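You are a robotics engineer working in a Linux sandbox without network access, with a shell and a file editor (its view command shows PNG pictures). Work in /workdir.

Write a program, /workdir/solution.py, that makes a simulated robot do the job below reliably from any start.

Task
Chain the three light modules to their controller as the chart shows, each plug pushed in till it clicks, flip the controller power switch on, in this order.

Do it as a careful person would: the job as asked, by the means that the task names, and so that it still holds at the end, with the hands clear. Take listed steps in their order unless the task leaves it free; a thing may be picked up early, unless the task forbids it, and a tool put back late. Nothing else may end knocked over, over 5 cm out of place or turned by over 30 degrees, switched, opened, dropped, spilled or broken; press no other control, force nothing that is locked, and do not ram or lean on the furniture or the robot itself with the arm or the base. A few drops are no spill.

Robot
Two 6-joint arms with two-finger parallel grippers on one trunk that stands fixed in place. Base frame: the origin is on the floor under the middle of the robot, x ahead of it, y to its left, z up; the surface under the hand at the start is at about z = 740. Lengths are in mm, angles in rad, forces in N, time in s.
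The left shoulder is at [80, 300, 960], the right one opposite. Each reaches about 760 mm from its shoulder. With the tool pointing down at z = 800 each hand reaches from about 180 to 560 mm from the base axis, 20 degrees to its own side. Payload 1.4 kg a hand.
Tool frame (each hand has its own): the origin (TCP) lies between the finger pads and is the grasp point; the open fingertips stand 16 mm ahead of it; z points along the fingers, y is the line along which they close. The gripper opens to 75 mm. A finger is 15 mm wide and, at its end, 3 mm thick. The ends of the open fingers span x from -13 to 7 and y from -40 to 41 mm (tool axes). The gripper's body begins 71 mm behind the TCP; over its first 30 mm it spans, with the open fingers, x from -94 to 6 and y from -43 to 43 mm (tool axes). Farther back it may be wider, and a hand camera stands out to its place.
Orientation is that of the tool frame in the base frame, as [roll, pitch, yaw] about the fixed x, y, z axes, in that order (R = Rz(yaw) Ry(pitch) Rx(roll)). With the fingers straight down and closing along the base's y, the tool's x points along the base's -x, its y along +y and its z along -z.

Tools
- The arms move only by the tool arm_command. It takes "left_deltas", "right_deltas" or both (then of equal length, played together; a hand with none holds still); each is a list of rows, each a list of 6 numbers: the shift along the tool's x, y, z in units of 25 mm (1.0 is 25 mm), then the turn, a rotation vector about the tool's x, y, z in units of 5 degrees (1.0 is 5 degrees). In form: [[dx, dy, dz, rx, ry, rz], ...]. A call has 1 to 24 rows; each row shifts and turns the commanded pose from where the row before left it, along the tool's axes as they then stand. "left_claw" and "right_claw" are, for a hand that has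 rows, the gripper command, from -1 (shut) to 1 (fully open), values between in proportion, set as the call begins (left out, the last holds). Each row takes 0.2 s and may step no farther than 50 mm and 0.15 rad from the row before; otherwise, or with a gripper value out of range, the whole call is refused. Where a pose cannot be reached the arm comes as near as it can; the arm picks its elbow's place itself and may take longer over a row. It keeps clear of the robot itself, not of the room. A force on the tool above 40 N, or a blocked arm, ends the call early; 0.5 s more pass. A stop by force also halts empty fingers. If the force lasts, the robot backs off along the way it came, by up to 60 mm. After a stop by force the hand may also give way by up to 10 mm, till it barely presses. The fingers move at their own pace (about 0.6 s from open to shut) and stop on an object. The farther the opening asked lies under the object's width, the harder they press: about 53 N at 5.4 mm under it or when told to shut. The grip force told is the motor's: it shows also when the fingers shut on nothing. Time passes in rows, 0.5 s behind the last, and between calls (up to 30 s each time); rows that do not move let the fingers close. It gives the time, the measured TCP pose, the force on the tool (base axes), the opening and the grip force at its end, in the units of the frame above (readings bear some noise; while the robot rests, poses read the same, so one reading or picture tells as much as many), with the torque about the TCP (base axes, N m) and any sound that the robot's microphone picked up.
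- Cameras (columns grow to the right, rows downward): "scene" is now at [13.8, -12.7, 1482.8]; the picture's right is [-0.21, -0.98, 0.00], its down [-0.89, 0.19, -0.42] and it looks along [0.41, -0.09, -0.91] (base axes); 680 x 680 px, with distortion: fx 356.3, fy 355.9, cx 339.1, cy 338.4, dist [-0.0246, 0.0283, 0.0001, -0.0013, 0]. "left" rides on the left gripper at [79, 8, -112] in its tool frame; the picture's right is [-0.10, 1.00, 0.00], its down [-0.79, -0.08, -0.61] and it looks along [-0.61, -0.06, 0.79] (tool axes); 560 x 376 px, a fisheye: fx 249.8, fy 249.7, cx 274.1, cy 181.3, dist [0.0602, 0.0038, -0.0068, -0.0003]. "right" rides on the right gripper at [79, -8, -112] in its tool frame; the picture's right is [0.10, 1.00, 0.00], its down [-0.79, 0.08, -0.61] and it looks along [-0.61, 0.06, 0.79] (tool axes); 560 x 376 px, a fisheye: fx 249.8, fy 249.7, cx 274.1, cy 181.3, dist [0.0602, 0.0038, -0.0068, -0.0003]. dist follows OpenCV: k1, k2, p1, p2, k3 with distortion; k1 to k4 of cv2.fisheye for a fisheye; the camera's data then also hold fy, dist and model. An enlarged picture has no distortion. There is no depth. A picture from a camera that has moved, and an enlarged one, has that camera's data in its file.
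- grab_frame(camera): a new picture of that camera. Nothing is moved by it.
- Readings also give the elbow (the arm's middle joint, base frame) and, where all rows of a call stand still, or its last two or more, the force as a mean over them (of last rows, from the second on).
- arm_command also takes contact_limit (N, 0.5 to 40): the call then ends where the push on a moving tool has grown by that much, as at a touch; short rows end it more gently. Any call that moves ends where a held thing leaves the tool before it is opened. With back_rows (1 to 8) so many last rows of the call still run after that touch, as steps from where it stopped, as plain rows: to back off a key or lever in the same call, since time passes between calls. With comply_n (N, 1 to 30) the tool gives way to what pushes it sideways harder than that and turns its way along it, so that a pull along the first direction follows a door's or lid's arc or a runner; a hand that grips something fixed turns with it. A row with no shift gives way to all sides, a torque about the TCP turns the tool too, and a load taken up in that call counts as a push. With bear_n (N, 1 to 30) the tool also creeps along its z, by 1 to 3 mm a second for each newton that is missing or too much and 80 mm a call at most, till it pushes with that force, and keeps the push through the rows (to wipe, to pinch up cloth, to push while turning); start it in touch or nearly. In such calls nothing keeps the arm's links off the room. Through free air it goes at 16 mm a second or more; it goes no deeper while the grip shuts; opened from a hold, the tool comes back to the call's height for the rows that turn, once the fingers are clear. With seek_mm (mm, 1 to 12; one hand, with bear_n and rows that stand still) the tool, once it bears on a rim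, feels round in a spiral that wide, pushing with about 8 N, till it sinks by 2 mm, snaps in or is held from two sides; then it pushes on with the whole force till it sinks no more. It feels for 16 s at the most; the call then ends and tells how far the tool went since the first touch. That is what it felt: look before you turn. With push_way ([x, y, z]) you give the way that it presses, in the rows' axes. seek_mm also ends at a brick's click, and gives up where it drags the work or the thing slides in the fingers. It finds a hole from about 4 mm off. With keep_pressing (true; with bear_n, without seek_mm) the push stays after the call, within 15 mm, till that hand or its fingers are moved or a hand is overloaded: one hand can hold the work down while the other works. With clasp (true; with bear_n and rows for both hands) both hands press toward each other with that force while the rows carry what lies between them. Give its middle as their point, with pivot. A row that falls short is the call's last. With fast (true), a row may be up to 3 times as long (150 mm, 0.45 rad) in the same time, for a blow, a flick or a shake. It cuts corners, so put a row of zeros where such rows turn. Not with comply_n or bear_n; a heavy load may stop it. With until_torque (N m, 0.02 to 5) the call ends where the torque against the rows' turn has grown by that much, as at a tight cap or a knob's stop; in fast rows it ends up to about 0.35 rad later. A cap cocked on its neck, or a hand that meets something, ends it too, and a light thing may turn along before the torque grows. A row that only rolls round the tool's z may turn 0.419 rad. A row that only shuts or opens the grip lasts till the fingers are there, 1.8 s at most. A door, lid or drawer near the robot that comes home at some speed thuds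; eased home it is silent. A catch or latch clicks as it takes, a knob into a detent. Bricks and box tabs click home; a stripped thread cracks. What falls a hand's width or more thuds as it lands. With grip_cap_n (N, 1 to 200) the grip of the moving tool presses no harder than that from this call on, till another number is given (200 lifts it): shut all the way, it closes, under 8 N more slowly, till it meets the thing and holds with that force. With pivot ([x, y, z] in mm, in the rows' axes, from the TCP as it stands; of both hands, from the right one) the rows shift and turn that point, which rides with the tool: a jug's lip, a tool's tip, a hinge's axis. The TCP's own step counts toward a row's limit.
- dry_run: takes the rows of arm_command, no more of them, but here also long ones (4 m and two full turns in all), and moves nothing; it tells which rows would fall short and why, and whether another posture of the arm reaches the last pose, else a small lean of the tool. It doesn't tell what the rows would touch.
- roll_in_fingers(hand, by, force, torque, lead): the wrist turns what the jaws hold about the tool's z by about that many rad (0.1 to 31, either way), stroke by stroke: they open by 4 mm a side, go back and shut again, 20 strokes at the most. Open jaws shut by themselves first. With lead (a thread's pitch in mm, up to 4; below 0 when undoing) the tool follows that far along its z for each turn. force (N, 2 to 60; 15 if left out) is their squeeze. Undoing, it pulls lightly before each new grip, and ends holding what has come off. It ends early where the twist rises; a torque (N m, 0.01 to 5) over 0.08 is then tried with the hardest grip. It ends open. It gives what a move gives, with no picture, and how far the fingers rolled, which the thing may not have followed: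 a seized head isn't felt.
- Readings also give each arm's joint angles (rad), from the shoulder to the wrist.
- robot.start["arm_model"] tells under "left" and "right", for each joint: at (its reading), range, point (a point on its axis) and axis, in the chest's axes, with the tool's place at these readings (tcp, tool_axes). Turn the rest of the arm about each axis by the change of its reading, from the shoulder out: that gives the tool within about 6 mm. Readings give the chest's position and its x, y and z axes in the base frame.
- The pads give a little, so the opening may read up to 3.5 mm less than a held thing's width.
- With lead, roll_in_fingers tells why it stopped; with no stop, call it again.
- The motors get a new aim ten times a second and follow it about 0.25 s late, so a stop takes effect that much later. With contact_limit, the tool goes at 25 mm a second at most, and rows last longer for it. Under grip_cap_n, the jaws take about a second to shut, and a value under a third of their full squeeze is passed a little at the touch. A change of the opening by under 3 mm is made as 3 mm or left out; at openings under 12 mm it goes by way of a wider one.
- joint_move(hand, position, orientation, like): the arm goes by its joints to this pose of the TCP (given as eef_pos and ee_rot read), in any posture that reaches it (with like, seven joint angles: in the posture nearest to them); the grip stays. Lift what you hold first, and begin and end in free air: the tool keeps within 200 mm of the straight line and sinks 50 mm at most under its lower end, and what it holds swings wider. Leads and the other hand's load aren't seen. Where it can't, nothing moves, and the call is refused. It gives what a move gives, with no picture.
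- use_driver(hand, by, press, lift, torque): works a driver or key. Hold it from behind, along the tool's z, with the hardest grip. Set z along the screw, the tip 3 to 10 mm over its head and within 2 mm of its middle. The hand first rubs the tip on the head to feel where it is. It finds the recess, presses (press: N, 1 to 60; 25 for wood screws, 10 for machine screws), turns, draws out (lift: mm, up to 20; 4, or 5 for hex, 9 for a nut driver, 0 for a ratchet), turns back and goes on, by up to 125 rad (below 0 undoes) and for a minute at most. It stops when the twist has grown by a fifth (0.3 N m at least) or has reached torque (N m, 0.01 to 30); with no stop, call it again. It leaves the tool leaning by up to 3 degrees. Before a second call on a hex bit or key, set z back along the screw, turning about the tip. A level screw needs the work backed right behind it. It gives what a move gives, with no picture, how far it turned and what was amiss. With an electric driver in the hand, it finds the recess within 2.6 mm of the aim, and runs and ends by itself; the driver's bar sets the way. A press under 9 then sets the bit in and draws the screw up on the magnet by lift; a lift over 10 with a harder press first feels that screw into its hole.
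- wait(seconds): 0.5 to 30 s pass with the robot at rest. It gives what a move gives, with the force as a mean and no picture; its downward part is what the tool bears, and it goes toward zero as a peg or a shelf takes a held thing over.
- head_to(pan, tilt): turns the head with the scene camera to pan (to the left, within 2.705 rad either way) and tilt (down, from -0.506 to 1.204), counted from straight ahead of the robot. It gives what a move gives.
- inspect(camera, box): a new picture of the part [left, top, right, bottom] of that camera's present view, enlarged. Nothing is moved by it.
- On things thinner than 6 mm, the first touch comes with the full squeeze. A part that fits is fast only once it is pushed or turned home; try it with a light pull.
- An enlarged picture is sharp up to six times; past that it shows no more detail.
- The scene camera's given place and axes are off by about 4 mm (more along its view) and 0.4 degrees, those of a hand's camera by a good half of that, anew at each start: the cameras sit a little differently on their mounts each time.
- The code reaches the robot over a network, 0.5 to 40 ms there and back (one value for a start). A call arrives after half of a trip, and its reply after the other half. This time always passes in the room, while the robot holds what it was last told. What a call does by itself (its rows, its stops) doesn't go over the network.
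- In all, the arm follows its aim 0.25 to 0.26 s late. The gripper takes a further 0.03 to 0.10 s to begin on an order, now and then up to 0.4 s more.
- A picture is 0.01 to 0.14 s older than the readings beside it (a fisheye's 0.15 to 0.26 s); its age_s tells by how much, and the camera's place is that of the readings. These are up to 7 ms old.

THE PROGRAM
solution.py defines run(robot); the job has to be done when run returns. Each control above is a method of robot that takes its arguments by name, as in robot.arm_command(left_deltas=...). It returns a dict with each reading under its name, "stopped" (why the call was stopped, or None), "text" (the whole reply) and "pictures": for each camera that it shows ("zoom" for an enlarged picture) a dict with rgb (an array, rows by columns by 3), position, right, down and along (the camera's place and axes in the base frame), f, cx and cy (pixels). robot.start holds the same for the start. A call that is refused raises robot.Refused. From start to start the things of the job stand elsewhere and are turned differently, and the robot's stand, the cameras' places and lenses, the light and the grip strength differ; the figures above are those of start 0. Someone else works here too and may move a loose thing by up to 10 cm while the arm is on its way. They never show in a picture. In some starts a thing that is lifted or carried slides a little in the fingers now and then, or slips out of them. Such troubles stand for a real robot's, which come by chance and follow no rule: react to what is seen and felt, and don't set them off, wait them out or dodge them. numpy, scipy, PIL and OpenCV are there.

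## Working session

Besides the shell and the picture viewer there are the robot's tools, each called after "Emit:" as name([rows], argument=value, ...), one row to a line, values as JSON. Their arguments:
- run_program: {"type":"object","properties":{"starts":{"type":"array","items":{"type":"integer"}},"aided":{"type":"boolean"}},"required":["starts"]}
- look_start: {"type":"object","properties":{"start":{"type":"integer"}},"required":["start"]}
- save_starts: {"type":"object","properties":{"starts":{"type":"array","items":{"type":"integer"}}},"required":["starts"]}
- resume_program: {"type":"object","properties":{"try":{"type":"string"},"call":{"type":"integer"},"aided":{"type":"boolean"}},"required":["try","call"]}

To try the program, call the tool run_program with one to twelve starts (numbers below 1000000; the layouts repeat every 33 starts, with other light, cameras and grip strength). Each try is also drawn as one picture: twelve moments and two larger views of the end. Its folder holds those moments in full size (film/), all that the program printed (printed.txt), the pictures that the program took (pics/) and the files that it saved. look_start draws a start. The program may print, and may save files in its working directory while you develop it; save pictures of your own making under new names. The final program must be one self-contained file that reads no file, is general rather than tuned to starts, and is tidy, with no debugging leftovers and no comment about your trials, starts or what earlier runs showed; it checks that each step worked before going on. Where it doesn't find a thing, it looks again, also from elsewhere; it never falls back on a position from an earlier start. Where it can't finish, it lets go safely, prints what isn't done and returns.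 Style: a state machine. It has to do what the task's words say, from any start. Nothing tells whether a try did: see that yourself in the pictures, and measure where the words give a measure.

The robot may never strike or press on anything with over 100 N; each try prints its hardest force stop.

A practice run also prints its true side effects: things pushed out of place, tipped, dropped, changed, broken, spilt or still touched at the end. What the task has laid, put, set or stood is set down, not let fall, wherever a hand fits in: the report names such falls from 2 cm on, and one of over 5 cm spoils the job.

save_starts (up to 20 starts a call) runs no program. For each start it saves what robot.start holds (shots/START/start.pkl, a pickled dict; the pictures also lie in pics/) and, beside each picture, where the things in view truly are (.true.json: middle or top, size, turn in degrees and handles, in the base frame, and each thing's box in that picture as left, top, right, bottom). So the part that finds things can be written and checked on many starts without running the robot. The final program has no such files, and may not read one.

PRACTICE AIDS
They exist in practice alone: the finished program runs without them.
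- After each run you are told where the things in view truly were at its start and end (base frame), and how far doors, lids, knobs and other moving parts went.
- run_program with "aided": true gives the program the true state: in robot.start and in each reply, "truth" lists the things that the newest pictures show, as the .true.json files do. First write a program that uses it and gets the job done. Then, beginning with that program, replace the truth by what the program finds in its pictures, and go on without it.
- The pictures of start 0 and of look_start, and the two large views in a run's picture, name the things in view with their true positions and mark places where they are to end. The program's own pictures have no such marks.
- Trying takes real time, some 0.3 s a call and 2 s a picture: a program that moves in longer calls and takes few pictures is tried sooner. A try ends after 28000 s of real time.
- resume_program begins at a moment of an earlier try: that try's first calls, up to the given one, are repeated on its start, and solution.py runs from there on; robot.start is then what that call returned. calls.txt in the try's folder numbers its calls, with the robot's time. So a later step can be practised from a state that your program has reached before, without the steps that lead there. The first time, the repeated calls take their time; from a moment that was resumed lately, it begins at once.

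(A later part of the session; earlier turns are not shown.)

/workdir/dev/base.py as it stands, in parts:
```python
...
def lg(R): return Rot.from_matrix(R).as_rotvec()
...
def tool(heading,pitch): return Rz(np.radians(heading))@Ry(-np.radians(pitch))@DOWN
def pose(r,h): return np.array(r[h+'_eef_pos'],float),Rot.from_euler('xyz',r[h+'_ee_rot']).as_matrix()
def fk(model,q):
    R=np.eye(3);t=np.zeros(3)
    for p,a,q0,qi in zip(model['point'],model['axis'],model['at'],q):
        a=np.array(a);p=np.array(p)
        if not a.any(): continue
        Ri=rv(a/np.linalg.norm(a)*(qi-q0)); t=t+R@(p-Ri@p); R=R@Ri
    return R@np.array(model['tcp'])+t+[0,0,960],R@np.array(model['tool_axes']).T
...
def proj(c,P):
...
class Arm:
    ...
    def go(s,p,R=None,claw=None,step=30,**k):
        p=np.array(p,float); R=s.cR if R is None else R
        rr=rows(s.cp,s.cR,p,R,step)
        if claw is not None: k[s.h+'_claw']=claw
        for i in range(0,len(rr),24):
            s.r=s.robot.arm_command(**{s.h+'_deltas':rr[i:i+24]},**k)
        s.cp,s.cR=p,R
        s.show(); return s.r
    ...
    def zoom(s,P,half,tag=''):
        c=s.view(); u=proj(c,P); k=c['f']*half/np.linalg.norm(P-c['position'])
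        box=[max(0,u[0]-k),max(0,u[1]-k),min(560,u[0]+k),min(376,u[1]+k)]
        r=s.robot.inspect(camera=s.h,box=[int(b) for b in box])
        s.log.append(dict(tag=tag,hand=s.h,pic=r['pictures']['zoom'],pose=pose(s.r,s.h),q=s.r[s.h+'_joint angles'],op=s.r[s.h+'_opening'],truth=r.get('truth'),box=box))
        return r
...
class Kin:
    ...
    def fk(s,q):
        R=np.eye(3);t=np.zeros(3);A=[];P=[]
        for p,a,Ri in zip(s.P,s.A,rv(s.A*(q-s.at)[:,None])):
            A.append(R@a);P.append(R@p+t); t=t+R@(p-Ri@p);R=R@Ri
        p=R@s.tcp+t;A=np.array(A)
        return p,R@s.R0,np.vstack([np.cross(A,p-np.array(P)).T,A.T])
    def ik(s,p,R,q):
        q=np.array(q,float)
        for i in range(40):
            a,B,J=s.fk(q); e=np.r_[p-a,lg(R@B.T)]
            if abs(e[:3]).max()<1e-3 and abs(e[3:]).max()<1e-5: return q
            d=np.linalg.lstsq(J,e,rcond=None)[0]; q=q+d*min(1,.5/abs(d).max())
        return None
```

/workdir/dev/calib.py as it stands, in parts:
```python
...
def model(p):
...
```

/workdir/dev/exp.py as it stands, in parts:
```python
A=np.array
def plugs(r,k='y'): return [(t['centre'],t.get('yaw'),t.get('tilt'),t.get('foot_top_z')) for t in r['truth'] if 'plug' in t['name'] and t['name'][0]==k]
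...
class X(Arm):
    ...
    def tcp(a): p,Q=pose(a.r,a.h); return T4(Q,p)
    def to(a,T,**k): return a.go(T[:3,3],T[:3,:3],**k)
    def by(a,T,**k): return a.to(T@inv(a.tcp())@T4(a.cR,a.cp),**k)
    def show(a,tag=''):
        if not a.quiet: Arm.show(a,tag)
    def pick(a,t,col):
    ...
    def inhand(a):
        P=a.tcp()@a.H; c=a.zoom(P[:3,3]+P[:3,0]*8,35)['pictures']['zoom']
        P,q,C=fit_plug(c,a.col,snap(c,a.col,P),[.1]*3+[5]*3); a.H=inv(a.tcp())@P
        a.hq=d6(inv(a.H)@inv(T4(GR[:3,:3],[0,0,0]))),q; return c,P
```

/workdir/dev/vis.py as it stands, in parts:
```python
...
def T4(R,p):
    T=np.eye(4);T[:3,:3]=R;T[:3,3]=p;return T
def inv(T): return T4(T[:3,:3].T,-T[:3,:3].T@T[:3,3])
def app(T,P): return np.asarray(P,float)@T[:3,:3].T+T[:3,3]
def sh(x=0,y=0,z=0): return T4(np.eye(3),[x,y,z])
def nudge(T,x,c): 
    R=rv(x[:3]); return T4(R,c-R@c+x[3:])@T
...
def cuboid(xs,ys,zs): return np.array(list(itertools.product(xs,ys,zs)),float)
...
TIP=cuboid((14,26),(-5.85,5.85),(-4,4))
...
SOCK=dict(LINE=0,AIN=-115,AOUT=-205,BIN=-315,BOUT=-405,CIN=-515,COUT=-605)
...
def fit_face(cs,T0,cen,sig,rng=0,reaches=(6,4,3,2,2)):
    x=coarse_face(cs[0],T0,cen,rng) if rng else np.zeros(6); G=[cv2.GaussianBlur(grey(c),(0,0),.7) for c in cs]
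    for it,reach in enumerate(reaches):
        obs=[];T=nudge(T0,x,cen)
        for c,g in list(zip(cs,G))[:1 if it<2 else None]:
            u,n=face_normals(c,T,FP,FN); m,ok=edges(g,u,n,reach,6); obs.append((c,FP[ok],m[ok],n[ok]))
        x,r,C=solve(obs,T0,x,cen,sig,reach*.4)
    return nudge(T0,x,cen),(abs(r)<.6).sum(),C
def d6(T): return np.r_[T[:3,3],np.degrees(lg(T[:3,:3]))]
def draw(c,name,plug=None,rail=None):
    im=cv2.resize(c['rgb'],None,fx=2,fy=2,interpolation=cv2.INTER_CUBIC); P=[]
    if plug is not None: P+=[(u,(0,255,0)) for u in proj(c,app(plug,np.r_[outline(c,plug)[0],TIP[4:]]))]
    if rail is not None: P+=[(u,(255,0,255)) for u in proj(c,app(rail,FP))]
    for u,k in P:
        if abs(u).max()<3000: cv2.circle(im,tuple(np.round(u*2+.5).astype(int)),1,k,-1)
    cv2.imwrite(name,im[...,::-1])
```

View /workdir/v/m.png

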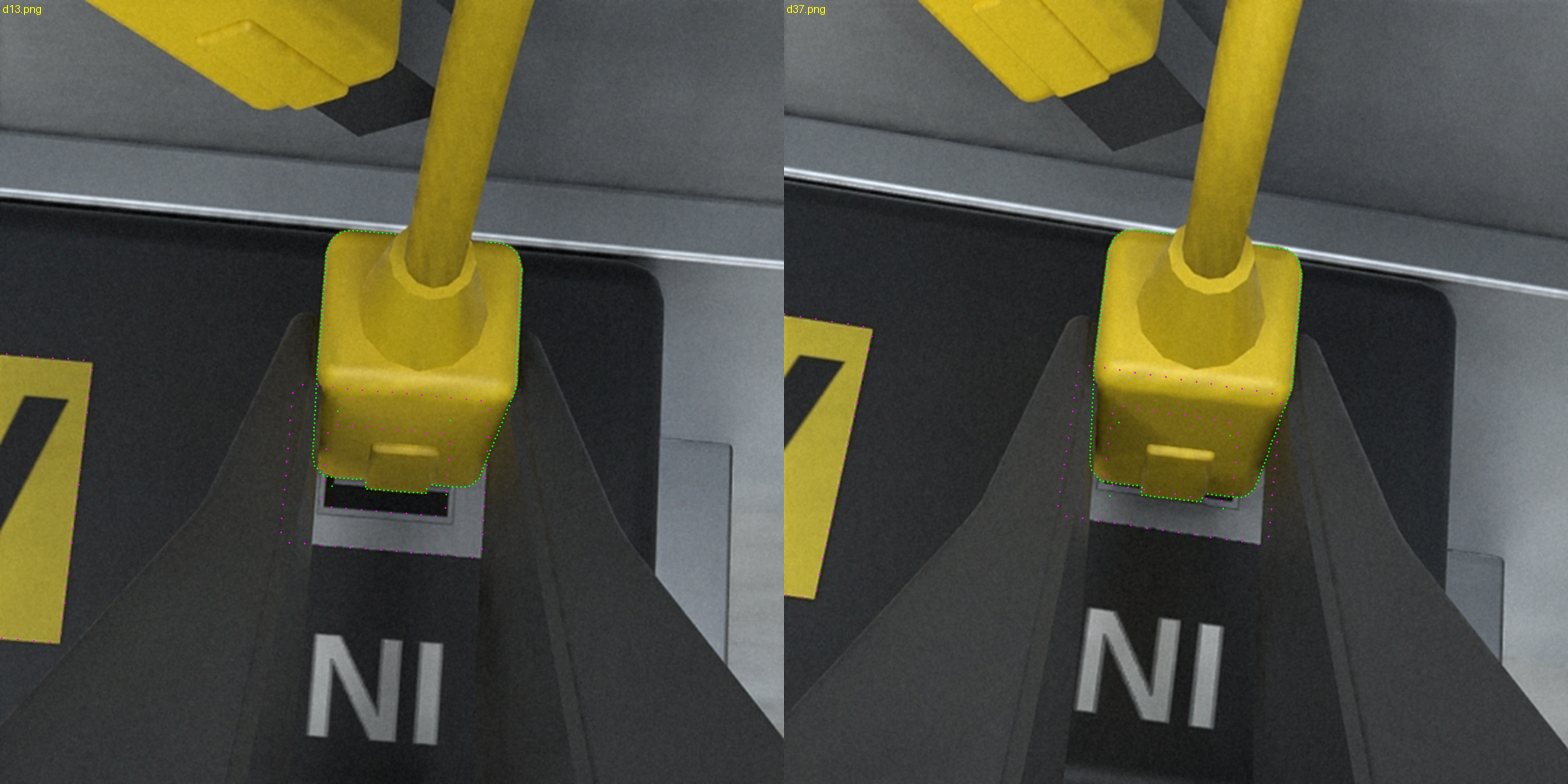

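```bash
cd /workdir && cat > dev/t7.py <<'E'
KJ=A([80,80,80,10,10,10.])
def run(robot):
    log=[];mv=[]
    L=X(robot,'left',log);a=X(robot,'right',log); a.quiet=True
    tr=robot.start['truth']
    sw=[t for t in tr if 'switch' in t['name']][0]['centre']; rail=sh(sw[0]-49,sw[1]-60,776)
    t=[t for t in tr if t['name']=='yellow plug'][0]
    a.go([400,-200,880],tool(40,0)); a.pick(t,'yellow')
    T0=T4(a.cR,a.cp); c0=a.P0[:3,3]
    a.to(sh(0,0,20)@T0,step=8)
    for k in range(1,4): a.to(nudge(T0,A([0,0,np.radians(-30*k),0,0,20]),c0+[100,0,0]),step=12)
    S=sh(0,SOCK['AIN'],0); a.quiet=False
    a.to(rail@S@sh(-27-30,0,5)@inv(a.H),step=10)
    rng=60;n=0
    def meas():
        nonlocal rail,rng
        r=a.zoom(app(rail@S,[0,-30,0]),100); w=r['pictures']['zoom']; c,P=a.inhand()
        rail,q,C=fit_face([w,c],rail,app(rail@S,[0,0,0]),[.06]*3+[10]*3,rng); rng=16
        print('   TIP',d6(inv(rail@S)@P@sh(27)),q,a.hq[0],plugs(r)[:1]); draw(c,'d%02d.png'%len(log),P,rail)
        return inv(rail@S)@P@sh(27)
    for gap in (20,14,8,4):
        meas(); a.by(rail@S@sh(-27-gap,0,0)@inv(a.H),step=3)
    meas()
    for i in range(3): a.go(a.cp+rail[:3,0]*4,step=2)
    meas()
    k=Kin(robot.start['arm_model']['right'])
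    if MODE=='bear':
        way=[float(v) for v in a.cR.T@rail[:3,0]]
        for n in (10,20,30):
            a.r=robot.arm_command(right_deltas=[[0]*6]*12,bear_n=n,push_way=way); a.show(); print(a.r['right_wrist_torque'],a.r['right_joint angles']); meas()
    else:
        q0=A(a.r['right_joint angles'])[k.k]; T=a.tcp(); 
        for n in (5,10,15,20,25,30,35):
            q=A(a.r['right_joint angles'])[k.k]; p,R,J=k.fk(q); Tn=a.tcp()
            tip=app(Tn@a.H,[27,0,0]); F=rail[:3,0]*n; W=np.r_[F,np.cross(tip-Tn[:3,3],F)]
            Td=rail@S@sh(-27,0,0)@inv(a.H); Td[:3,3]+=tip-app(Td@a.H,[27,0,0])
            off=T4(R,p)@inv(Tn); Tm=off@Td
            qd=k.ik(Tm[:3,3],Tm[:3,:3],q)
            qc=qd+J.T@W/1000/KJ; pc,Rc,_=k.fk(qc)
            print('n',n,'dq',(qc-q)*1000)
            a.to(inv(off)@T4(Rc,pc),step=5); print('   lag',(qc-A(a.r['right_joint angles'])[k.k])*1000,'tau',J.T@np.r_[a.r['right_force'],A(a.r['right_wrist_torque'])*1000]/1000); meas()
            if a.r['stopped']: break
    print(a.r['text'])
    print(' '*3000)
E
(cat dev/base.py dev/vis.py dev/exp.py; echo "MODE='bear'"; cat dev/t7.py) > solution.py
```

```text
(no output)
```

Emit:
run_program(starts=[14], aided=true)

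```text
start 14: the program ran to its end; ended at 33 s after 42 calls; force stops 0; side effects: wj yellow lead a is still touched; picture: runs/010_start14/film.png
truly, at the start (base frame, mm): yellow patch lead middle [399.0, -64.0, 743.0]; yellow plug middle [352.0, 31.0, 747.0], turned -2.0 degrees; yellow plug middle [452.0, 28.0, 747.0], turned -2.0 degrees; blue patch lead middle [438.0, -347.0, 743.0]; blue plug middle [474.0, -447.0, 747.0], turned 172.0 degrees; blue plug middle [375.0, -433.0, 747.0], turned 172.0 degrees; red patch lead middle [413.0, 216.0, 743.0]; red plug middle [337.0, 290.0, 747.0], turned 18.0 degrees; red plug middle [432.0, 321.0, 747.0], turned 18.0 degrees; controller power switch middle [555.0, 220.0, 819.0], turned to -7.0 degrees (shut -7.0, open 7.0)
truly, at the end (base frame, mm): yellow patch lead middle [393.0, 4.0, 751.0]; yellow plug middle [486.0, 43.0, 775.0], turned -84.0 degrees; yellow plug middle [472.0, 22.0, 747.0], turned -48.0 degrees; blue patch lead middle [438.0, -347.0, 743.0]; blue plug middle [474.0, -447.0, 747.0], turned 172.0 degrees; blue plug middle [375.0, -433.0, 747.0], turned 172.0 degrees; red patch lead middle [413.0, 216.0, 743.0]; red plug middle [337.0, 290.0, 747.0], turned 18.0 degrees; red plug middle [432.0, 321.0, 747.0], turned 18.0 degrees; controller power switch middle [555.0, 220.0, 819.0], turned to -7.0 degrees (shut -7.0, open 7.0); wiring chart middle [849.0, -81.0, 873.0], turned -92.0 degrees
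truly, parts that move: controller power switch turns from -7 (shut) to 7 (open) degrees: -7 at the start, -7 to -7 on the way, -7 at the end
```

```bash
cd /workdir && (cat dev/base.py dev/vis.py dev/exp.py; echo "MODE='own'"; cat dev/t7.py) > solution.py
```

```text
(no output)
```

Emit:
run_program(starts=[14], aided=true)

```text
start 14: the program ran to its end; ended at 35 s after 45 calls; force stops 0; side effects: wj yellow lead a is still touched; picture: runs/011_start14/film.png
truly, at the start (base frame, mm): yellow patch lead middle [399.0, -64.0, 743.0]; yellow plug middle [352.0, 31.0, 747.0], turned -2.0 degrees; yellow plug middle [452.0, 28.0, 747.0], turned -2.0 degrees; blue patch lead middle [438.0, -347.0, 743.0]; blue plug middle [474.0, -447.0, 747.0], turned 172.0 degrees; blue plug middle [375.0, -433.0, 747.0], turned 172.0 degrees; red patch lead middle [413.0, 216.0, 743.0]; red plug middle [337.0, 290.0, 747.0], turned 18.0 degrees; red plug middle [432.0, 321.0, 747.0], turned 18.0 degrees; controller power switch middle [555.0, 220.0, 819.0], turned to -7.0 degrees (shut -7.0, open 7.0)
truly, at the end (base frame, mm): yellow patch lead middle [395.0, 15.0, 753.0]; yellow plug middle [492.0, 45.0, 776.0], turned -90.0 degrees; yellow plug middle [475.0, 21.0, 747.0], turned -55.0 degrees; blue patch lead middle [438.0, -347.0, 743.0]; blue plug middle [474.0, -447.0, 747.0], turned 172.0 degrees; blue plug middle [375.0, -433.0, 747.0], turned 172.0 degrees; red patch lead middle [413.0, 216.0, 743.0]; red plug middle [337.0, 290.0, 747.0], turned 18.0 degrees; red plug middle [432.0, 321.0, 747.0], turned 18.0 degrees; controller power switch middle [555.0, 220.0, 819.0], turned to -7.0 degrees (shut -7.0, open 7.0);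 wiring chart middle [849.0, -81.0, 873.0], turned -92.0 degrees
truly, parts that move: controller power switch turns from -7 (shut) to 7 (open) degrees: -7 at the start, -7 to -7 on the way, -7 at the end
```

```bash
cd /workdir && for d in $(ls -d runs/* | tail -2); do echo $d; tail -n +12 $d/printed.txt | cut -c1-260 | grep -v '^ *$' | grep -v '^left\|^chest'; done
```

```text
runs/010_start14
 r t 23.0 at [473.2  37.5 783.9] err [-1.51  0.99  2.59] [ 0.02 -0.35 -0.14] F [-5.0, -3.8, 0.5] op 15.0 54.7 None []
 r t 23.9 at [476.1  37.8 784.7] err [-2.61  1.33  3.52] [ 0.11 -0.29 -0.01] F [-4.7, -2.9, 1.7] op 15.0 55.2 None []
 r t 24.8 at [476.8  37.5 785.3] err [-5.91  1.07  4.25] [-0.43  0.26  0.2 ] F [-5.9, -4.9, 1.3] op 15.0 55.0 None []
   TIP [ 2.7   0.29 -0.   -0.65  0.7   0.27] 212 [-6.06  1.66 10.19  0.24  0.07  0.42] [([482.0, 45.0, 776.0], -90.0, 90, [769.0, 783.0])]
 r t 27.9 at [481.7  37.1 787.3] err [-1.01  0.67  6.25] [-0.94  3.78  0.93] F [-13.1, -7.5, 6.3] op 15.0 55.6 None []
[0.59, -0.34, -0.17] [0.749, 0.986, 0.0, 1.175, 0.572, 1.96, 0.613]
   TIP [ 5.83  0.2  -0.21 -1.04  3.92  1.25] 198 [-6.31  1.84 10.13  0.05  0.18  0.41] [([485.0, 45.0, 777.0], -89.0, 87, [769.0, 786.0])]
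 r t 31.0 at [484.9  37.6 790.4] err [2.19 1.17 9.35] [-2.39  9.82  1.07] F [-20.2, -7.8, 10.6] op 15.2 55.1 None []
[0.74, -0.49, -0.54] [0.728, 1.098, 0.0, 0.918, 0.812, 1.904, 0.609]
   TIP [ 6.    0.26 -0.59 -0.12  7.58  1.6 ] 193 [-5.86  2.12 10.53 -2.34  2.86  0.28] [([485.0, 45.0, 779.0], -89.0, 83, [769.0, 789.0])]
 r t 33.2 at [471.3  20.  763.8] err [-11.41 -16.43 -17.25] [-9.06 21.36  2.11] F [-16.8, 0.4, 11.7] op 15.2 54.5 None []
[0.81, -1.33, -0.61] [0.705, 1.431, 0.0, 0.342, 1.269, 1.85, 0.571]
   TIP [-27.19 -10.59 -33.14  -5.89  17.59   8.06] 20 [-4.62  2.65 15.89 -4.27  6.09 -1.78] [([486.0, 43.0, 775.0], -84.0, 92, [767.0, 783.0])]
clock: 33.2
right_eef_pos: [471.3, 20.0, 763.8]
right_ee_rot: [-2.958, 0.234, -2.999]
right_force: [-16.8, 0.4, 11.7]
right_mean force: [-26.24, -9.32, 12.09]
right_wrist_torque: [0.81, -1.33, -0.61]
right_opening: 15.2
right_grip_force: 54.5
right_joint angles: [0.705, 1.431, 0.0, 0.342, 1.269, 1.85, 0.571]
right_elbow: [273.8, -117.0, 996.9]
right hand out of reach, approached as far as the arm can: row 8 (row 8: the arm is stretched; short by 0.0 mm and 0.0 rad)
right joints allow a turn about the tool's z of: [1.571, 0.0]
head pan, tilt: [-0.079, 1.037]
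runs/011_start14
 r t 23.2 at [473.3  36.7 783.5] err [-1.25  0.59  2.86] [ 0.15 -0.28 -0.27] F [-4.3, -3.8, 0.3] op 15.0 54.8 None []
 r t 24.1 at [474.7  37.4 784.2] err [-3.84  1.24  3.7 ] [ 0.04 -0.06 -0.16] F [-4.3, -2.7, 0.8] op 15.0 55.3 None []
 r t 25.1 at [475.8  37.2 784.6] err [-6.74  1.    4.23] [-0.31  0.27  0.35] F [-7.1, -5.1, 1.1] op 15.0 55.2 None []
   TIP [ 0.31  0.59  0.75 -0.27  0.63  1.83] 218 [-8.01  1.79  9.57  0.17  0.31  0.48] [([482.0, 45.0, 776.0], -89.0, 90, [769.0, 783.0])]
n 5 dq [-15.25  -3.05 -17.64 -80.86  74.09  33.14]
 r t 27.1 at [477.3  37.8 784.7] err [-28.09  -1.15 -16.88] [-1.66  6.53  3.12] F [-5.0, -0.9, -0.9] op 15.0 55.2 None []
   lag [-15.25  -5.05 -16.64 -76.86  68.09  11.14] tau [ 1.41  1.29  1.76  1.11 -0.57 -0.1 ]
   TIP [ 0.62  0.74  0.97  0.31 -0.12  1.02] 201 [-8.01  1.64  8.78  0.29  0.38  0.38] [([483.0, 45.0, 776.0], -91.0, 90, [769.0, 783.0])]
n 10 dq [ -39.77   -2.07  -52.42 -137.45  115.98   17.18]
 r t 29.4 at [482.6  38.  784.4] err [-52.48   1.41 -36.37] [-3.41 11.06  5.15] F [-11.9, -4.1, -1.2] op 15.0 55.0 None []
   lag [ -36.77  -10.07  -39.42 -132.45  101.98   -1.82] tau [ 2.35  2.7   4.22  2.77 -0.78 -0.21]
   TIP [ 7.33 -0.1   0.04  0.44  0.25 -1.45] 187 [-7.97  1.76  8.99  0.25  0.22  0.44] [([487.0, 46.0, 776.0], -92.0, 91, [768.0, 783.0])]
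n 15 dq [ -63.93  -29.57  -27.15 -271.84  144.83  -31.73]
 r t 31.8 at [489.1  37.3 783.9] err [-77.64   4.68 -61.8 ] [-6.43 17.21  7.9 ] F [-13.8, -1.6, 1.6] op 15.0 54.8 None ['heard: snap']
   lag [ -56.93  -31.57  -38.15 -229.84  141.83   -2.73] tau [ 4.08  1.24  3.29  2.52 -1.29 -0.12]
   TIP [12.9  -0.03  0.12  0.32 -0.94 -0.38] 187 [-7.79  1.54  9.12  0.23  0.26  0.32] [([492.0, 45.0, 775.0], -91.0, 92, [768.0, 783.0])]
n 20 dq [ -87.97  -21.45  -85.1  -301.53  184.8    -8.4 ]
 r t 34.8 at [485.6  37.1 783.9] err [-111.99   12.39  -86.6 ] [-8.78 24.32 12.71] F [-2.5, -3.2, -2.5] op 15.0 54.8 stopped in row 9 (right hand): the arm was blocked; the commanded pose is now the measured one ['stops so far: 1', 'stopped in row 9 (right han
   lag [ -83.97  -18.45  -81.1  -322.53  210.8     3.6 ] tau [-0.45  2.16  2.24  1.24 -0.01 -0.24]
   TIP [12.59  0.09  0.12  0.52 -0.08  0.21] 185 [-7.84  1.73  8.98  0.16  0.22  0.35] [([492.0, 45.0, 776.0], -90.0, 91, [768.0, 783.0])]
clock: 34.8
right_eef_pos: [485.6, 37.1, 783.9]
right_ee_rot: [-3.107, 0.627, -3.108]
right_force: [-2.5, -3.2, -2.5]
right_wrist_torque: [-0.05, 0.15, 0.08]
right_opening: 15.0
right_grip_force: 54.8
right_joint angles: [0.752, 0.948, 0.0, 1.286, 0.431, 1.995, 0.627]
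right_elbow: [231.0, -140.0, 1113.9]
right joints allow a turn about the tool's z of: [1.396, -2.793]
head pan, tilt: [-0.079, 1.037]
stops so far: 1
stopped in row 9 (right hand): the arm was blocked; the commanded pose is now the measured one
```

```bash
cd /workdir
python3 - <<'E'
s=open('/workdir/dev/t7.py').read()
s=s.replace("for n in (5,10,15,20,25,30,35):","for n in (4,7,10,12,14,16,17,18,19,20,21,22,23,24,26,28,30,32,34):")
s=s.replace("1000]/1000); meas()","1000]/1000); (meas() if n<15 else None)")
s=s.replace("a.to(inv(off)@T4(Rc,pc),step=5)","a.to(inv(off)@T4(Rc,pc),step=15)")
open('/workdir/dev/t8.py','w').write(s)
E
(cat dev/base.py dev/vis.py dev/exp.py; echo "MODE='own'"; cat dev/t8.py) > solution.py
```

```text
(no output)
```

Emit:
run_program(starts=[14,47,80], aided=true)

```text
start 14: the program ran to its end; ended at 35 s after 52 calls; force stops 0; side effects: wj yellow lead a is still touched; picture: runs/012_start14/film.png
truly, at the start (base frame, mm): yellow patch lead middle [399.0, -64.0, 743.0]; yellow plug middle [352.0, 31.0, 747.0], turned -2.0 degrees; yellow plug middle [452.0, 28.0, 747.0], turned -2.0 degrees; blue patch lead middle [438.0, -347.0, 743.0]; blue plug middle [474.0, -447.0, 747.0], turned 172.0 degrees; blue plug middle [375.0, -433.0, 747.0], turned 172.0 degrees; red patch lead middle [413.0, 216.0, 743.0]; red plug middle [337.0, 290.0, 747.0], turned 18.0 degrees; red plug middle [432.0, 321.0, 747.0], turned 18.0 degrees; controller power switch middle [555.0, 220.0, 819.0], turned to -7.0 degrees (shut -7.0, open 7.0)
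truly, at the end (base frame, mm): yellow patch lead middle [395.0, 14.0, 753.0]; yellow plug middle [492.0, 45.0, 776.0], turned -90.0 degrees; yellow plug middle [475.0, 20.0, 747.0], turned -55.0 degrees; blue patch lead middle [438.0, -347.0, 743.0]; blue plug middle [474.0, -447.0, 747.0], turned 172.0 degrees; blue plug middle [375.0, -433.0, 747.0], turned 172.0 degrees; red patch lead middle [413.0, 216.0, 743.0]; red plug middle [337.0, 290.0, 747.0], turned 18.0 degrees; red plug middle [432.0, 321.0, 747.0], turned 18.0 degrees; controller power switch middle [555.0, 220.0, 819.0], turned to -7.0 degrees (shut -7.0, open 7.0); wiring chart middle [849.0, -81.0, 873.0], turned -92.0 degrees
truly, parts that move: controller power switch turns from -7 (shut) to 7 (open) degrees: -7 at the start, -7 to -7 on the way, -7 at the end

start 47: the program ran to its end; ended at 32 s after 48 calls; force stops 0; side effects: wj yellow lead a is still touched; picture: runs/012_start47/film.png
truly, at the start (base frame, mm): yellow patch lead middle [399.0, -64.0, 743.0]; yellow plug middle [352.0, 31.0, 747.0], turned -2.0 degrees; yellow plug middle [452.0, 28.0, 747.0], turned -2.0 degrees; blue patch lead middle [438.0, -347.0, 743.0]; blue plug middle [474.0, -447.0, 747.0], turned 172.0 degrees; blue plug middle [375.0, -433.0, 747.0], turned 172.0 degrees; red patch lead middle [413.0, 216.0, 743.0]; red plug middle [337.0, 290.0, 747.0], turned 18.0 degrees; red plug middle [432.0, 321.0, 747.0], turned 18.0 degrees; controller power switch middle [555.0, 220.0, 819.0], turned to -7.0 degrees (shut -7.0, open 7.0)
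truly, at the end (base frame, mm): yellow patch lead middle [389.0, 15.0, 752.0]; yellow plug middle [487.0, 45.0, 776.0], turned -90.0 degrees; yellow plug middle [470.0, 19.0, 747.0], turned -56.0 degrees; blue patch lead middle [438.0, -347.0, 743.0]; blue plug middle [474.0, -447.0, 747.0], turned 172.0 degrees; blue plug middle [375.0, -433.0, 747.0], turned 172.0 degrees; red patch lead middle [413.0, 216.0, 743.0]; red plug middle [337.0, 290.0, 747.0], turned 18.0 degrees; red plug middle [432.0, 321.0, 747.0], turned 18.0 degrees; controller power switch middle [555.0, 220.0, 819.0], turned to -7.0 degrees (shut -7.0, open 7.0); wiring chart middle [849.0, -81.0, 873.0], turned -92.0 degrees
truly, parts that move: controller power switch turns from -7 (shut) to 7 (open) degrees: -7 at the start, -7 to -7 on the way, -7 at the end

start 80: the program ran to its end; ended at 33 s after 49 calls; force stops 0; side effects: wj yellow lead a is still touched; picture: runs/012_start80/film.png
truly, at the start (base frame, mm): yellow patch lead middle [399.0, -64.0, 743.0]; yellow plug middle [352.0, 31.0, 747.0], turned -2.0 degrees; yellow plug middle [452.0, 28.0, 747.0], turned -2.0 degrees; blue patch lead middle [438.0, -347.0, 743.0]; blue plug middle [474.0, -447.0, 747.0], turned 172.0 degrees; blue plug middle [375.0, -433.0, 747.0], turned 172.0 degrees; red patch lead middle [413.0, 216.0, 743.0]; red plug middle [337.0, 290.0, 747.0], turned 18.0 degrees; red plug middle [432.0, 321.0, 747.0], turned 18.0 degrees; controller power switch middle [555.0, 220.0, 819.0], turned to -7.0 degrees (shut -7.0, open 7.0)
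truly, at the end (base frame, mm): yellow patch lead middle [390.0, 14.0, 753.0]; yellow plug middle [487.0, 45.0, 776.0], turned -90.0 degrees; yellow plug middle [469.0, 20.0, 747.0], turned -54.0 degrees; blue patch lead middle [438.0, -347.0, 743.0]; blue plug middle [474.0, -447.0, 747.0], turned 172.0 degrees; blue plug middle [375.0, -433.0, 747.0], turned 172.0 degrees; red patch lead middle [413.0, 216.0, 743.0]; red plug middle [337.0, 290.0, 747.0], turned 18.0 degrees; red plug middle [432.0, 321.0, 747.0], turned 18.0 degrees; controller power switch middle [555.0, 220.0, 819.0], turned to -7.0 degrees (shut -7.0, open 7.0); wiring chart middle [849.0, -81.0, 873.0], turned -92.0 degrees
truly, parts that move: controller power switch turns from -7 (shut) to 7 (open) degrees: -7 at the start, -7 to -7 on the way, -7 at the end
```

```bash
cd /workdir && for d in $(ls -d runs/* | tail -3); do echo $d; tail -n +15 $d/printed.txt | cut -c1-200 | grep -v '^ *$' | grep -v '^left\|^chest\|^right_\|^n '; done
```

```text
runs/012_start14
   TIP [ 3.79 -0.11 -0.06 -1.11 -0.94 -0.78] 214 [-8.78  1.77  7.29  0.15  2.41  0.32] [([482.0, 45.0, 775.0], -91.0, 91, [768.0, 783.0])]
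 r t 26.4 at [477.   37.6 782.8] err [-21.88  -0.96 -13.05] [-2.67  4.08  1.57] F [1.2, 5.7, 0.7] op 15.0 55.0 None []
   lag [-21.9  -12.38   0.23 -69.18  15.49  -1.16] tau [ 1.87 -1.25 -1.83 -1.18 -0.53  0.32]
   TIP [ 3.53  0.2   0.18 -0.82  0.12  0.5 ] 214 [-8.99  1.83  7.3   0.1   2.35  0.28] [([484.0, 45.0, 776.0], -90.0, 91, [768.0, 783.0])]
 r t 27.7 at [481.1  37.8 782.7] err [-37.6   -0.86 -25.26] [-3.09  8.06  3.51] F [-1.4, 6.3, 0.3] op 15.0 55.1 None []
   lag [ -26.28  -17.39  -12.02 -109.65   66.66    2.64] tau [ 3.09 -0.71 -1.16 -0.75 -1.02  0.3 ]
   TIP [ 7.36 -0.08  0.02 -0.3  -0.98 -0.49] 196 [-9.07  1.68  7.14  0.02  2.36  0.19] [([487.0, 45.0, 775.0], -91.0, 92, [768.0, 783.0])]
 r t 28.8 at [482.7  37.3 782.2] err [-57.16  -0.07 -38.51] [-4.88 11.38  5.  ] F [-15.2, -4.4, 1.3] op 15.0 55.2 None []
   lag [ -44.14  -17.51  -36.02 -153.83   82.36    1.11] tau [ 3.2   1.8   4.21  3.1  -0.78 -0.13]
   TIP [ 8.72  0.02 -0.04 -0.28 -1.03 -0.09] 197 [-9.1   1.92  7.27  0.13  2.29  0.17] [([488.0, 45.0, 775.0], -90.0, 91, [768.0, 783.0])]
 r t 29.8 at [484.3  37.3 782.6] err [-68.25   1.54 -46.21] [-5.62 13.68  6.26] F [-15.8, -3.3, -0.9] op 15.0 54.9 None []
   lag [ -54.59  -13.95  -48.31 -179.89  101.38   -0.8 ] tau [ 3.86  2.88  4.76  3.17 -1.1  -0.06]
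   TIP [ 9.58  0.07 -0.05 -0.02 -0.88  0.03] 193 [-8.79  1.61  7.45 -0.05  2.36  0.22] [([488.0, 45.0, 775.0], -90.0, 91, [768.0, 783.0])]
 r t 30.8 at [488.5  37.2 782.4] err [-76.51   3.23 -56.02] [-6.   16.24  7.26] F [-18.4, -5.5, -2.1] op 15.0 55.0 None ['heard: snap']
   lag [ -55.35  -23.86  -45.78 -211.7   129.5    -1.56] tau [ 3.86  4.12  6.25  4.06 -1.2  -0.18]
   TIP [12.3   0.15  0.29  0.25 -0.84  0.19] 189 [-9.04  1.59  6.97  0.01  2.31  0.15] [([492.0, 45.0, 776.0], -90.0, 91, [768.0, 783.0])]
 r t 31.9 at [489.5  37.4 782.9] err [-90.12   6.83 -64.54] [-6.95 19.    9.12] F [-20.3, -5.3, -1.6] op 15.0 54.8 None []
   lag [ -69.84  -18.98  -62.04 -247.45  153.32    2.68] tau [ 4.58  4.15  6.53  4.36 -1.37 -0.22]
 r t 32.6 at [490.   37.3 783. ] err [-95.79   7.99 -69.59] [-7.56 20.52  9.87] F [-23.6, -7.2, 0.3] op 15.0 55.5 None []
   lag [ -72.41  -25.49  -55.66 -279.94  163.66    3.62] tau [ 4.84  3.79  7.11  5.06 -1.34 -0.27]
 r t 33.3 at [490.3  37.2 783.4] err [-101.09    9.01  -74.27] [-8.21 21.68 10.44] F [-20.7, -4.7, 0.7] op 15.0 55.3 None []
   lag [ -77.86  -25.36  -54.96 -298.24  173.61    1.41] tau [ 4.99  2.9   5.72  4.15 -1.5  -0.18]
 r t 34.5 at [485.   37.2 783.4] err [-111.54   10.58  -79.58] [-8.47 24.49 12.32] F [-3.6, -3.8, -0.6] op 15.0 55.1 stopped in row 1 (right hand): the arm was blocked; the commanded pose is now the m
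   lag [ -81.45  -19.8   -66.23 -330.82  210.99   12.9 ] tau [-0.39  1.36  1.98  1.35  0.13 -0.25]
clock: 34.5
right joints allow a turn about the tool's z of: [1.396, -2.793]
head pan, tilt: [-0.079, 1.037]
stops so far: 1
stopped in row 1 (right hand): the arm was blocked; the commanded pose is now the measured one
runs/012_start47
   TIP [ 0.92  0.71  0.39 -0.61  0.64  0.75] 218 [-7.35  0.79 11.05  0.27  2.33  0.2 ] [([481.0, 45.0, 776.0], -90.0, 90, [769.0, 783.0])]
 r t 27.2 at [478.5  37.9 784.1] err [-22.85  -1.53 -12.82] [-2.27  5.1   2.22] F [1.2, 6.5, 1.5] op 15.1 54.5 None []
   lag [-15.04 -10.33   2.84 -79.42  41.73   6.86] tau [ 2.3  -1.71 -2.18 -1.32 -0.7   0.29]
   TIP [ 0.48  0.69  0.73 -0.25 -0.42  1.01] 212 [-7.32  0.73 11.61  0.23  2.3   0.11] [([482.0, 45.0, 776.0], -90.0, 91, [768.0, 783.0])]
 r t 28.2 at [479.7  38.1 784.1] err [-41.16  -0.65 -24.66] [-2.93  8.27  3.83] F [-8.1, -2.3, -1.1] op 15.1 55.0 None []
   lag [-30.37  -5.75 -36.82 -95.53  70.81   8.18] tau [ 1.83  1.87  2.76  1.79 -0.62 -0.12]
   TIP [ 0.49  0.71  0.94 -0.09 -0.36  0.81] 209 [-7.51  0.81 11.42  0.19  2.36  0.02] [([483.0, 46.0, 776.0], -91.0, 91, [768.0, 783.0])]
 r t 29.3 at [481.2  38.1 783.7] err [-58.16   1.44 -37.12] [-3.92 11.97  5.64] F [-14.9, -8.0, -1.1] op 15.1 55.2 None []
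   lag [ -41.3    -9.38  -41.53 -147.13  105.81    3.53] tau [ 1.81  3.49  5.69  3.87 -0.7  -0.4 ]
   TIP [ 3.26  0.32  0.31 -0.06 -0.17 -0.73] 196 [-7.39  0.63 11.59  0.19  2.37  0.05] [([483.0, 46.0, 776.0], -91.0, 91, [768.0, 783.0])]
 r t 30.3 at [485.2  37.9 783.9] err [-67.02   2.46 -46.59] [-4.82 14.41  6.23] F [-6.2, 5.1, 1.4] op 15.1 54.7 None []
   lag [ -46.75  -21.02  -35.2  -192.66  119.4    -7.21] tau [ 4.14 -0.48 -0.03  0.21 -1.28  0.32]
   TIP [ 6.94 -0.04  0.1   0.32 -0.61 -1.35] 198 [-7.18  0.84 11.25  0.35  2.32  0.26] [([487.0, 45.0, 775.0], -91.0, 91, [768.0, 783.0])]
 r t 31.8 at [481.8  37.3 783.8] err [-85.3    3.07 -57.21] [-6.69 17.96  8.09] F [-1.3, -0.4, -0.8] op 15.1 54.3 stopped in row 2 (right hand): the arm was blocked; the commanded pose is now the meas
   lag [ -64.89  -18.74  -49.44 -244.49  142.42   -1.65] tau [ 0.28  0.7   0.71  0.4  -0.14 -0.04]
   TIP [ 6.8   0.16  0.02 -0.11  0.24  0.45] 201 [-7.53  0.6  11.92  0.25  2.38  0.15] [([487.0, 45.0, 776.0], -90.0, 91, [768.0, 783.0])]
clock: 31.8
right joints allow a turn about the tool's z of: [1.396, -2.793]
head pan, tilt: [-0.096, 1.037]
stops so far: 1
stopped in row 2 (right hand): the arm was blocked; the commanded pose is now the measured one
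runs/012_start80
   TIP [ 2.75  0.19 -0.1  -0.45  0.16  0.2 ] 210 [-6.12 -0.66 12.02  0.04 -0.21 -0.03] [([481.0, 45.0, 776.0], -89.0, 91, [768.0, 783.0])]
 r t 27.2 at [483.6  37.4 782.4] err [-22.48  -1.94 -14.39] [-2.23  4.67  2.01] F [-4.9, -1.5, 1.5] op 15.1 55.2 None []
   lag [-17.28 -10.86  -5.29 -69.78  32.68   2.8 ] tau [ 1.07  0.03  1.06  0.92 -0.3  -0.07]
   TIP [ 3.63 -0.03 -0.15 -0.46 -0.41  0.1 ] 211 [-6.22 -0.65 12.1   0.05 -0.34 -0.1 ] [([482.0, 45.0, 776.0], -89.0, 91, [768.0, 783.0])]
 r t 28.4 at [485.2  37.1 782.5] err [-39.81  -1.48 -26.89] [-3.56  8.23  3.69] F [-6.9, 0.3, -0.8] op 15.1 54.1 None []
   lag [ -28.3   -11.1   -21.73 -112.25   61.03    4.55] tau [ 2.45  1.34  1.91  1.22 -0.74  0.  ]
   TIP [ 3.32  0.05  0.15 -0.14 -0.02  0.6 ] 202 [-6.25 -0.82 11.74  0.1  -0.29 -0.06] [([483.0, 45.0, 776.0], -89.0, 91, [768.0, 783.0])]
 r t 29.4 at [489.1  37.3 782.3] err [-54.31   0.43 -40.3 ] [-4.44 11.64  5.64] F [-7.9, -0.2, -1.8] op 15.1 54.8 None []
   lag [ -36.03  -16.01  -35.78 -150.01  100.22    5.29] tau [ 2.62  2.2   2.72  1.68 -0.87 -0.1 ]
   TIP [ 7.84 -0.24 -0.18  0.14 -0.77 -0.34] 194 [-6.19 -0.94 11.87  0.19 -0.48 -0.07] [([486.0, 45.0, 775.0], -90.0, 91, [768.0, 783.0])]
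 r t 30.7 at [491.   37.2 782.7] err [-67.13   1.63 -49.5 ] [-5.61 14.    6.41] F [-10.8, 0.6, -1.7] op 15.1 55.1 None []
   lag [ -51.17  -16.77  -47.88 -183.8   108.27   -3.59] tau [ 3.83  2.38  3.16  1.97 -1.16  0.03]
   TIP [ 7.83 -0.2  -0.05  0.34 -0.71 -0.26] 194 [-6.06 -0.75 11.86  0.06 -0.41  0.01] [([487.0, 45.0, 775.0], -90.0, 91, [768.0, 783.0])]
 r t 31.8 at [491.6  37.1 782.5] err [-79.06   3.48 -59.75] [-6.44 16.5   7.81] F [-18.0, -4.5, -2.0] op 15.1 54.6 None []
   lag [ -58.42  -15.98  -61.66 -215.3   130.54   -1.02] tau [ 4.06  3.95  6.    3.82 -1.24 -0.1 ]
   TIP [ 7.75 -0.17  0.    0.35 -0.71 -0.16] 195 [-5.93 -0.74 11.87  0.09 -0.45 -0.01] [([487.0, 45.0, 775.0], -90.0, 91, [768.0, 783.0])]
 r t 33.2 at [487.5  37.3 782.2] err [-93.95   5.94 -69.68] [-7.4 19.9  9.9] F [-0.2, -1.3, -0.4] op 15.1 54.9 stopped in row 1 (right hand): the arm was blocked; the commanded pose is now the measure
   lag [ -70.43  -10.23  -77.47 -256.69  167.19    2.07] tau [-0.45  0.5   0.57  0.37  0.04 -0.09]
clock: 33.2
right joints allow a turn about the tool's z of: [1.396, -2.793]
head pan, tilt: [-0.117, 1.037]
stops so far: 1
stopped in row 1 (right hand): the arm was blocked; the commanded pose is now the measured one
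```

```bash
cd /workdir && tail -8 runs/012_start47/calls.txt && python3 - <<'E'
import pickle,numpy as np
s=pickle.load(open('shots/14/start.pkl','rb'))
m=s['arm_model']
def cl(x):
    if isinstance(x,dict): return {k:cl(v) for k,v in x.items()}
    if isinstance(x,(list,tuple,np.ndarray)): return [cl(v) for v in x]
    return x if isinstance(x,str) else float(x)
open('dev/model.py','w').write('MODEL='+repr(cl(m))+'\n')
E
cat > dev/t9.py <<'E'
KJ=A([80,80,80,10,10,10.])
def run(robot):
    k=Kin(MODEL['right']); r=robot.wait(seconds=.5)
    def tcp(): p,R=pose(r,'right'); return T4(R,p)
    def qq(): return A(r['right_joint angles'])[k.k]
    def step(Ta,Tb):
        D=inv(Ta)@Tb; return [float(v) for v in np.r_[D[:3,3]/25,np.degrees(lg(D[:3,:3]))/5]]
    H=inv(T4(tool(0,40.3),[-7.5,0,11.5]))
    def goal(n,T,q):
        p,R,J=k.fk(q); P=T@H; tip=app(P,[27,0,0]); F=P[:3,0]*n; W=np.r_[F,np.cross(tip-T[:3,3],F)]
        qc=q+J.T@W/1000/KJ; pc,Rc,_=k.fk(qc); return T@inv(T4(R,p))@T4(Rc,pc),qc
    def say(tag,qc): print(tag,'t',r['clock'],'p',r['right_eef_pos'],'lag',np.round((qc-qq())*1000),'F',r['right_force'],r['stopped'],[l for l in r['text'].split('\n') if l.startswith('heard')])
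    def ramp(ns,per,**kw):
        nonlocal r
        T=tcp();q=qq();aim=T; print('RAMP',ns[0],ns[1],ns[-1],per,kw)
        for i in range(0,len(ns),per):
            rr=[]
            for n in ns[i:i+per]:
                G,qc=goal(n,T,q); rr.append(step(aim,G)); aim=G
            r=robot.arm_command(right_deltas=rr,**kw); say(n,qc)
            if r['stopped']: return
        rr=[]
        for n in np.linspace(n,0,8)[1:]:
            G,qc=goal(n,T,q); rr.append(step(aim,G)); aim=G
        r=robot.arm_command(right_deltas=rr); say('back',qc)
    ramp([4,8,10]+list(np.arange(11,25,1.)),1)
    ramp(list(np.arange(1,25,1.)),24)
    ramp(list(np.arange(4,25,4.)),24)
    ramp(list(np.arange(4,25,4.)),1)
    print(r['text'])
    print(' '*3000)
E
cat dev/base.py dev/vis.py dev/exp.py dev/model.py dev/t9.py > solution.py
```

```text
41 29.3 s inspect
42 29.3 s inspect
43 30.3 s arm_command
44 30.3 s inspect
45 30.3 s inspect
46 31.8 s arm_command
47 31.8 s inspect
48 31.9 s inspect
```

Emit:
resume_program(try="012_start47", call=48, aided=true)

```text
start 47: the program ran to its end; ended at 52 s after 17 calls; force stops 0; side effects: wj yellow lead a is still touched; picture: runs/013_start47/film.png
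truly, at the start (base frame, mm): yellow patch lead middle [399.0, -64.0, 743.0]; yellow plug middle [352.0, 31.0, 747.0], turned -2.0 degrees; yellow plug middle [452.0, 28.0, 747.0], turned -2.0 degrees; blue patch lead middle [438.0, -347.0, 743.0]; blue plug middle [474.0, -447.0, 747.0], turned 172.0 degrees; blue plug middle [375.0, -433.0, 747.0], turned 172.0 degrees; red patch lead middle [413.0, 216.0, 743.0]; red plug middle [337.0, 290.0, 747.0], turned 18.0 degrees; red plug middle [432.0, 321.0, 747.0], turned 18.0 degrees; controller power switch middle [555.0, 220.0, 819.0], turned to -7.0 degrees (shut -7.0, open 7.0)
truly, at the end (base frame, mm): yellow patch lead middle [394.0, 12.0, 752.0]; yellow plug middle [492.0, 44.0, 776.0], turned -88.0 degrees; yellow plug middle [475.0, 17.0, 747.0], turned -56.0 degrees; blue patch lead middle [438.0, -347.0, 743.0]; blue plug middle [474.0, -447.0, 747.0], turned 172.0 degrees; blue plug middle [375.0, -433.0, 747.0], turned 172.0 degrees; red patch lead middle [413.0, 216.0, 743.0]; red plug middle [337.0, 290.0, 747.0], turned 18.0 degrees; red plug middle [432.0, 321.0, 747.0], turned 18.0 degrees; controller power switch middle [555.0, 220.0, 819.0], turned to -7.0 degrees (shut -7.0, open 7.0); wiring chart middle [849.0, -81.0, 873.0], turned -92.0 degrees
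truly, parts that move: controller power switch turns from -7 (shut) to 7 (open) degrees: -7 at the start, -7 to -7 on the way, -7 at the end
```

```bash
cd /workdir && for d in $(ls -d runs/* | tail -1); do echo $d; cat $d/printed.txt | cut -c1-200 | grep -v '^ *$' | grep -v '^left\|^chest\|^right_\|^n '; done
```

```text
runs/013_start47
RAMP 4 8 24.0 1 {}
4 t 33.6 p [482.8, 37.5, 783.6] lag [-15.  -6.  -8. -65.  39.  -2.] F [-5.9, -1.6, 0.0] None []
8 t 34.3 p [484.1, 37.3, 783.7] lag [ -31.  -10.  -21. -126.   75.   -2.] F [-8.4, -1.2, 1.9] None []
10 t 35.0 p [484.3, 37.3, 783.7] lag [ -39.  -12.  -25. -159.   94.   -3.] F [-9.7, 0.1, 1.6] None []
11.0 t 35.7 p [484.6, 37.3, 783.6] lag [ -42.  -13.  -29. -173.  102.   -3.] F [-12.4, -1.3, 3.3] None []
12.0 t 36.4 p [485.4, 37.3, 783.9] lag [ -46.  -12.  -34. -186.  112.   -3.] F [-10.4, 1.0, 1.5] None []
13.0 t 37.1 p [485.7, 37.2, 783.8] lag [ -50.  -15.  -35. -203.  122.   -3.] F [-14.5, -1.0, 1.2] None []
14.0 t 37.9 p [486.0, 37.1, 783.9] lag [ -54.  -16.  -37. -219.  132.   -2.] F [-13.2, 0.6, 0.2] None []
15.0 t 38.6 p [486.5, 37.1, 783.8] lag [ -58.  -17.  -42. -233.  139.    2.] F [-11.1, 3.5, 2.1] None []
16.0 t 39.8 p [482.0, 37.2, 783.6] lag [ -62.  -12.  -47. -264.  170.    7.] F [1.1, 1.0, -0.7] stopped in row 1 (right hand): the arm was blocked; the commanded pose is now the measured one []
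RAMP 1.0 2.0 24.0 24 {}
24.0 t 45.6 p [483.0, 37.0, 784.2] lag [ -91.  -18.  -69. -399.  261.    9.] F [-1.7, -2.5, -0.6] stopped in row 24 (right hand): the arm was blocked; the commanded pose is now the measured one []
RAMP 4.0 8.0 24.0 24 {}
24.0 t 47.8 p [486.6, 36.4, 783.6] lag [ -92.  -22.  -71. -388.  238.   23.] F [-0.8, -2.3, -1.2] stopped in row 6 (right hand): the arm was blocked; the commanded pose is now the measured one ['heard
RAMP 4.0 8.0 24.0 1 {}
4.0 t 48.5 p [487.6, 36.6, 783.6] lag [-19.  -6. -13. -63.  24.  -4.] F [-4.6, 0.7, -0.6] None []
8.0 t 49.2 p [488.9, 36.8, 783.5] lag [ -37.   -8.  -32. -116.   52.   -4.] F [-2.6, 4.6, 2.8] None []
12.0 t 49.9 p [489.9, 36.3, 783.1] lag [ -52.  -12.  -47. -179.   83.   -0.] F [-12.1, -0.7, 2.0] None []
16.0 t 50.6 p [491.1, 36.3, 783.2] lag [ -66.  -18.  -57. -244.  119.   -0.] F [-16.5, -2.6, 2.4] None []
20.0 t 51.9 p [486.7, 36.2, 783.5] lag [ -80.  -17.  -70. -332.  184.   10.] F [-0.2, -0.6, -2.3] stopped in row 1 (right hand): the arm was blocked; the commanded pose is now the measured one []
clock: 51.9
right joints allow a turn about the tool's z of: [1.396, -2.618]
head pan, tilt: [-0.096, 1.037]
stops so far: 5
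stopped in row 1 (right hand): the arm was blocked; the commanded pose is now the measured one
```

```bash
cd /workdir
cat > dev/t10.py <<'E'
def jmove(a,k,q1,**kw):
    q0=k.ik(a.cp,a.cR,A(a.r[a.h+'_joint angles'])[k.k]); p,R,_=k.fk(q0); n=int(np.ceil(abs(q1-q0).max()/.07)); rr=[]
    for i in range(1,n+1):
        p1,R1,_=k.fk(q0+(q1-q0)*i/n); rr.append([float(v) for v in np.r_[R.T@(p1-p)/25,np.degrees(lg(R.T@R1))/5]]); p,R=p1,R1
    a.cp,a.cR=p,R
    for i in range(0,n,24): a.r=a.robot.arm_command(**{a.h+'_deltas':rr[i:i+24]},**kw)
    a.show()
def run(robot):
    log=[]
    for h,s in (('left',1),('right',-1)):
        a=X(robot,h,log); k=Kin(robot.start['arm_model'][h]); jmove(a,k,A([s*1.0,.2,1.85,1.1,1.57,0]))
    robot.head_to(pan=0,tilt=1.05)
    r=robot.grab_frame(camera='scene'); cam=r['pictures']['scene']; log.append(dict(pic=cam,truth=r['truth']))
    for y in (300,-80,-460):
        u=proj(cam,cuboid((260,640),(y-210,y+210),(740,)))
        c=(u.max(0)+u.min(0))/2; w=(u.max(0)-u.min(0)).max()/2
        r=robot.inspect(camera='scene',box=[int(b) for b in np.r_[c-w,c+w]]); log.append(dict(pic=r['pictures']['zoom']))
    pickle.dump(log,open('out.pkl','wb'))
    print(' '*3000)
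E
cat dev/base.py dev/vis.py dev/exp.py dev/t10.py > solution.py
```

```text
(no output)
```

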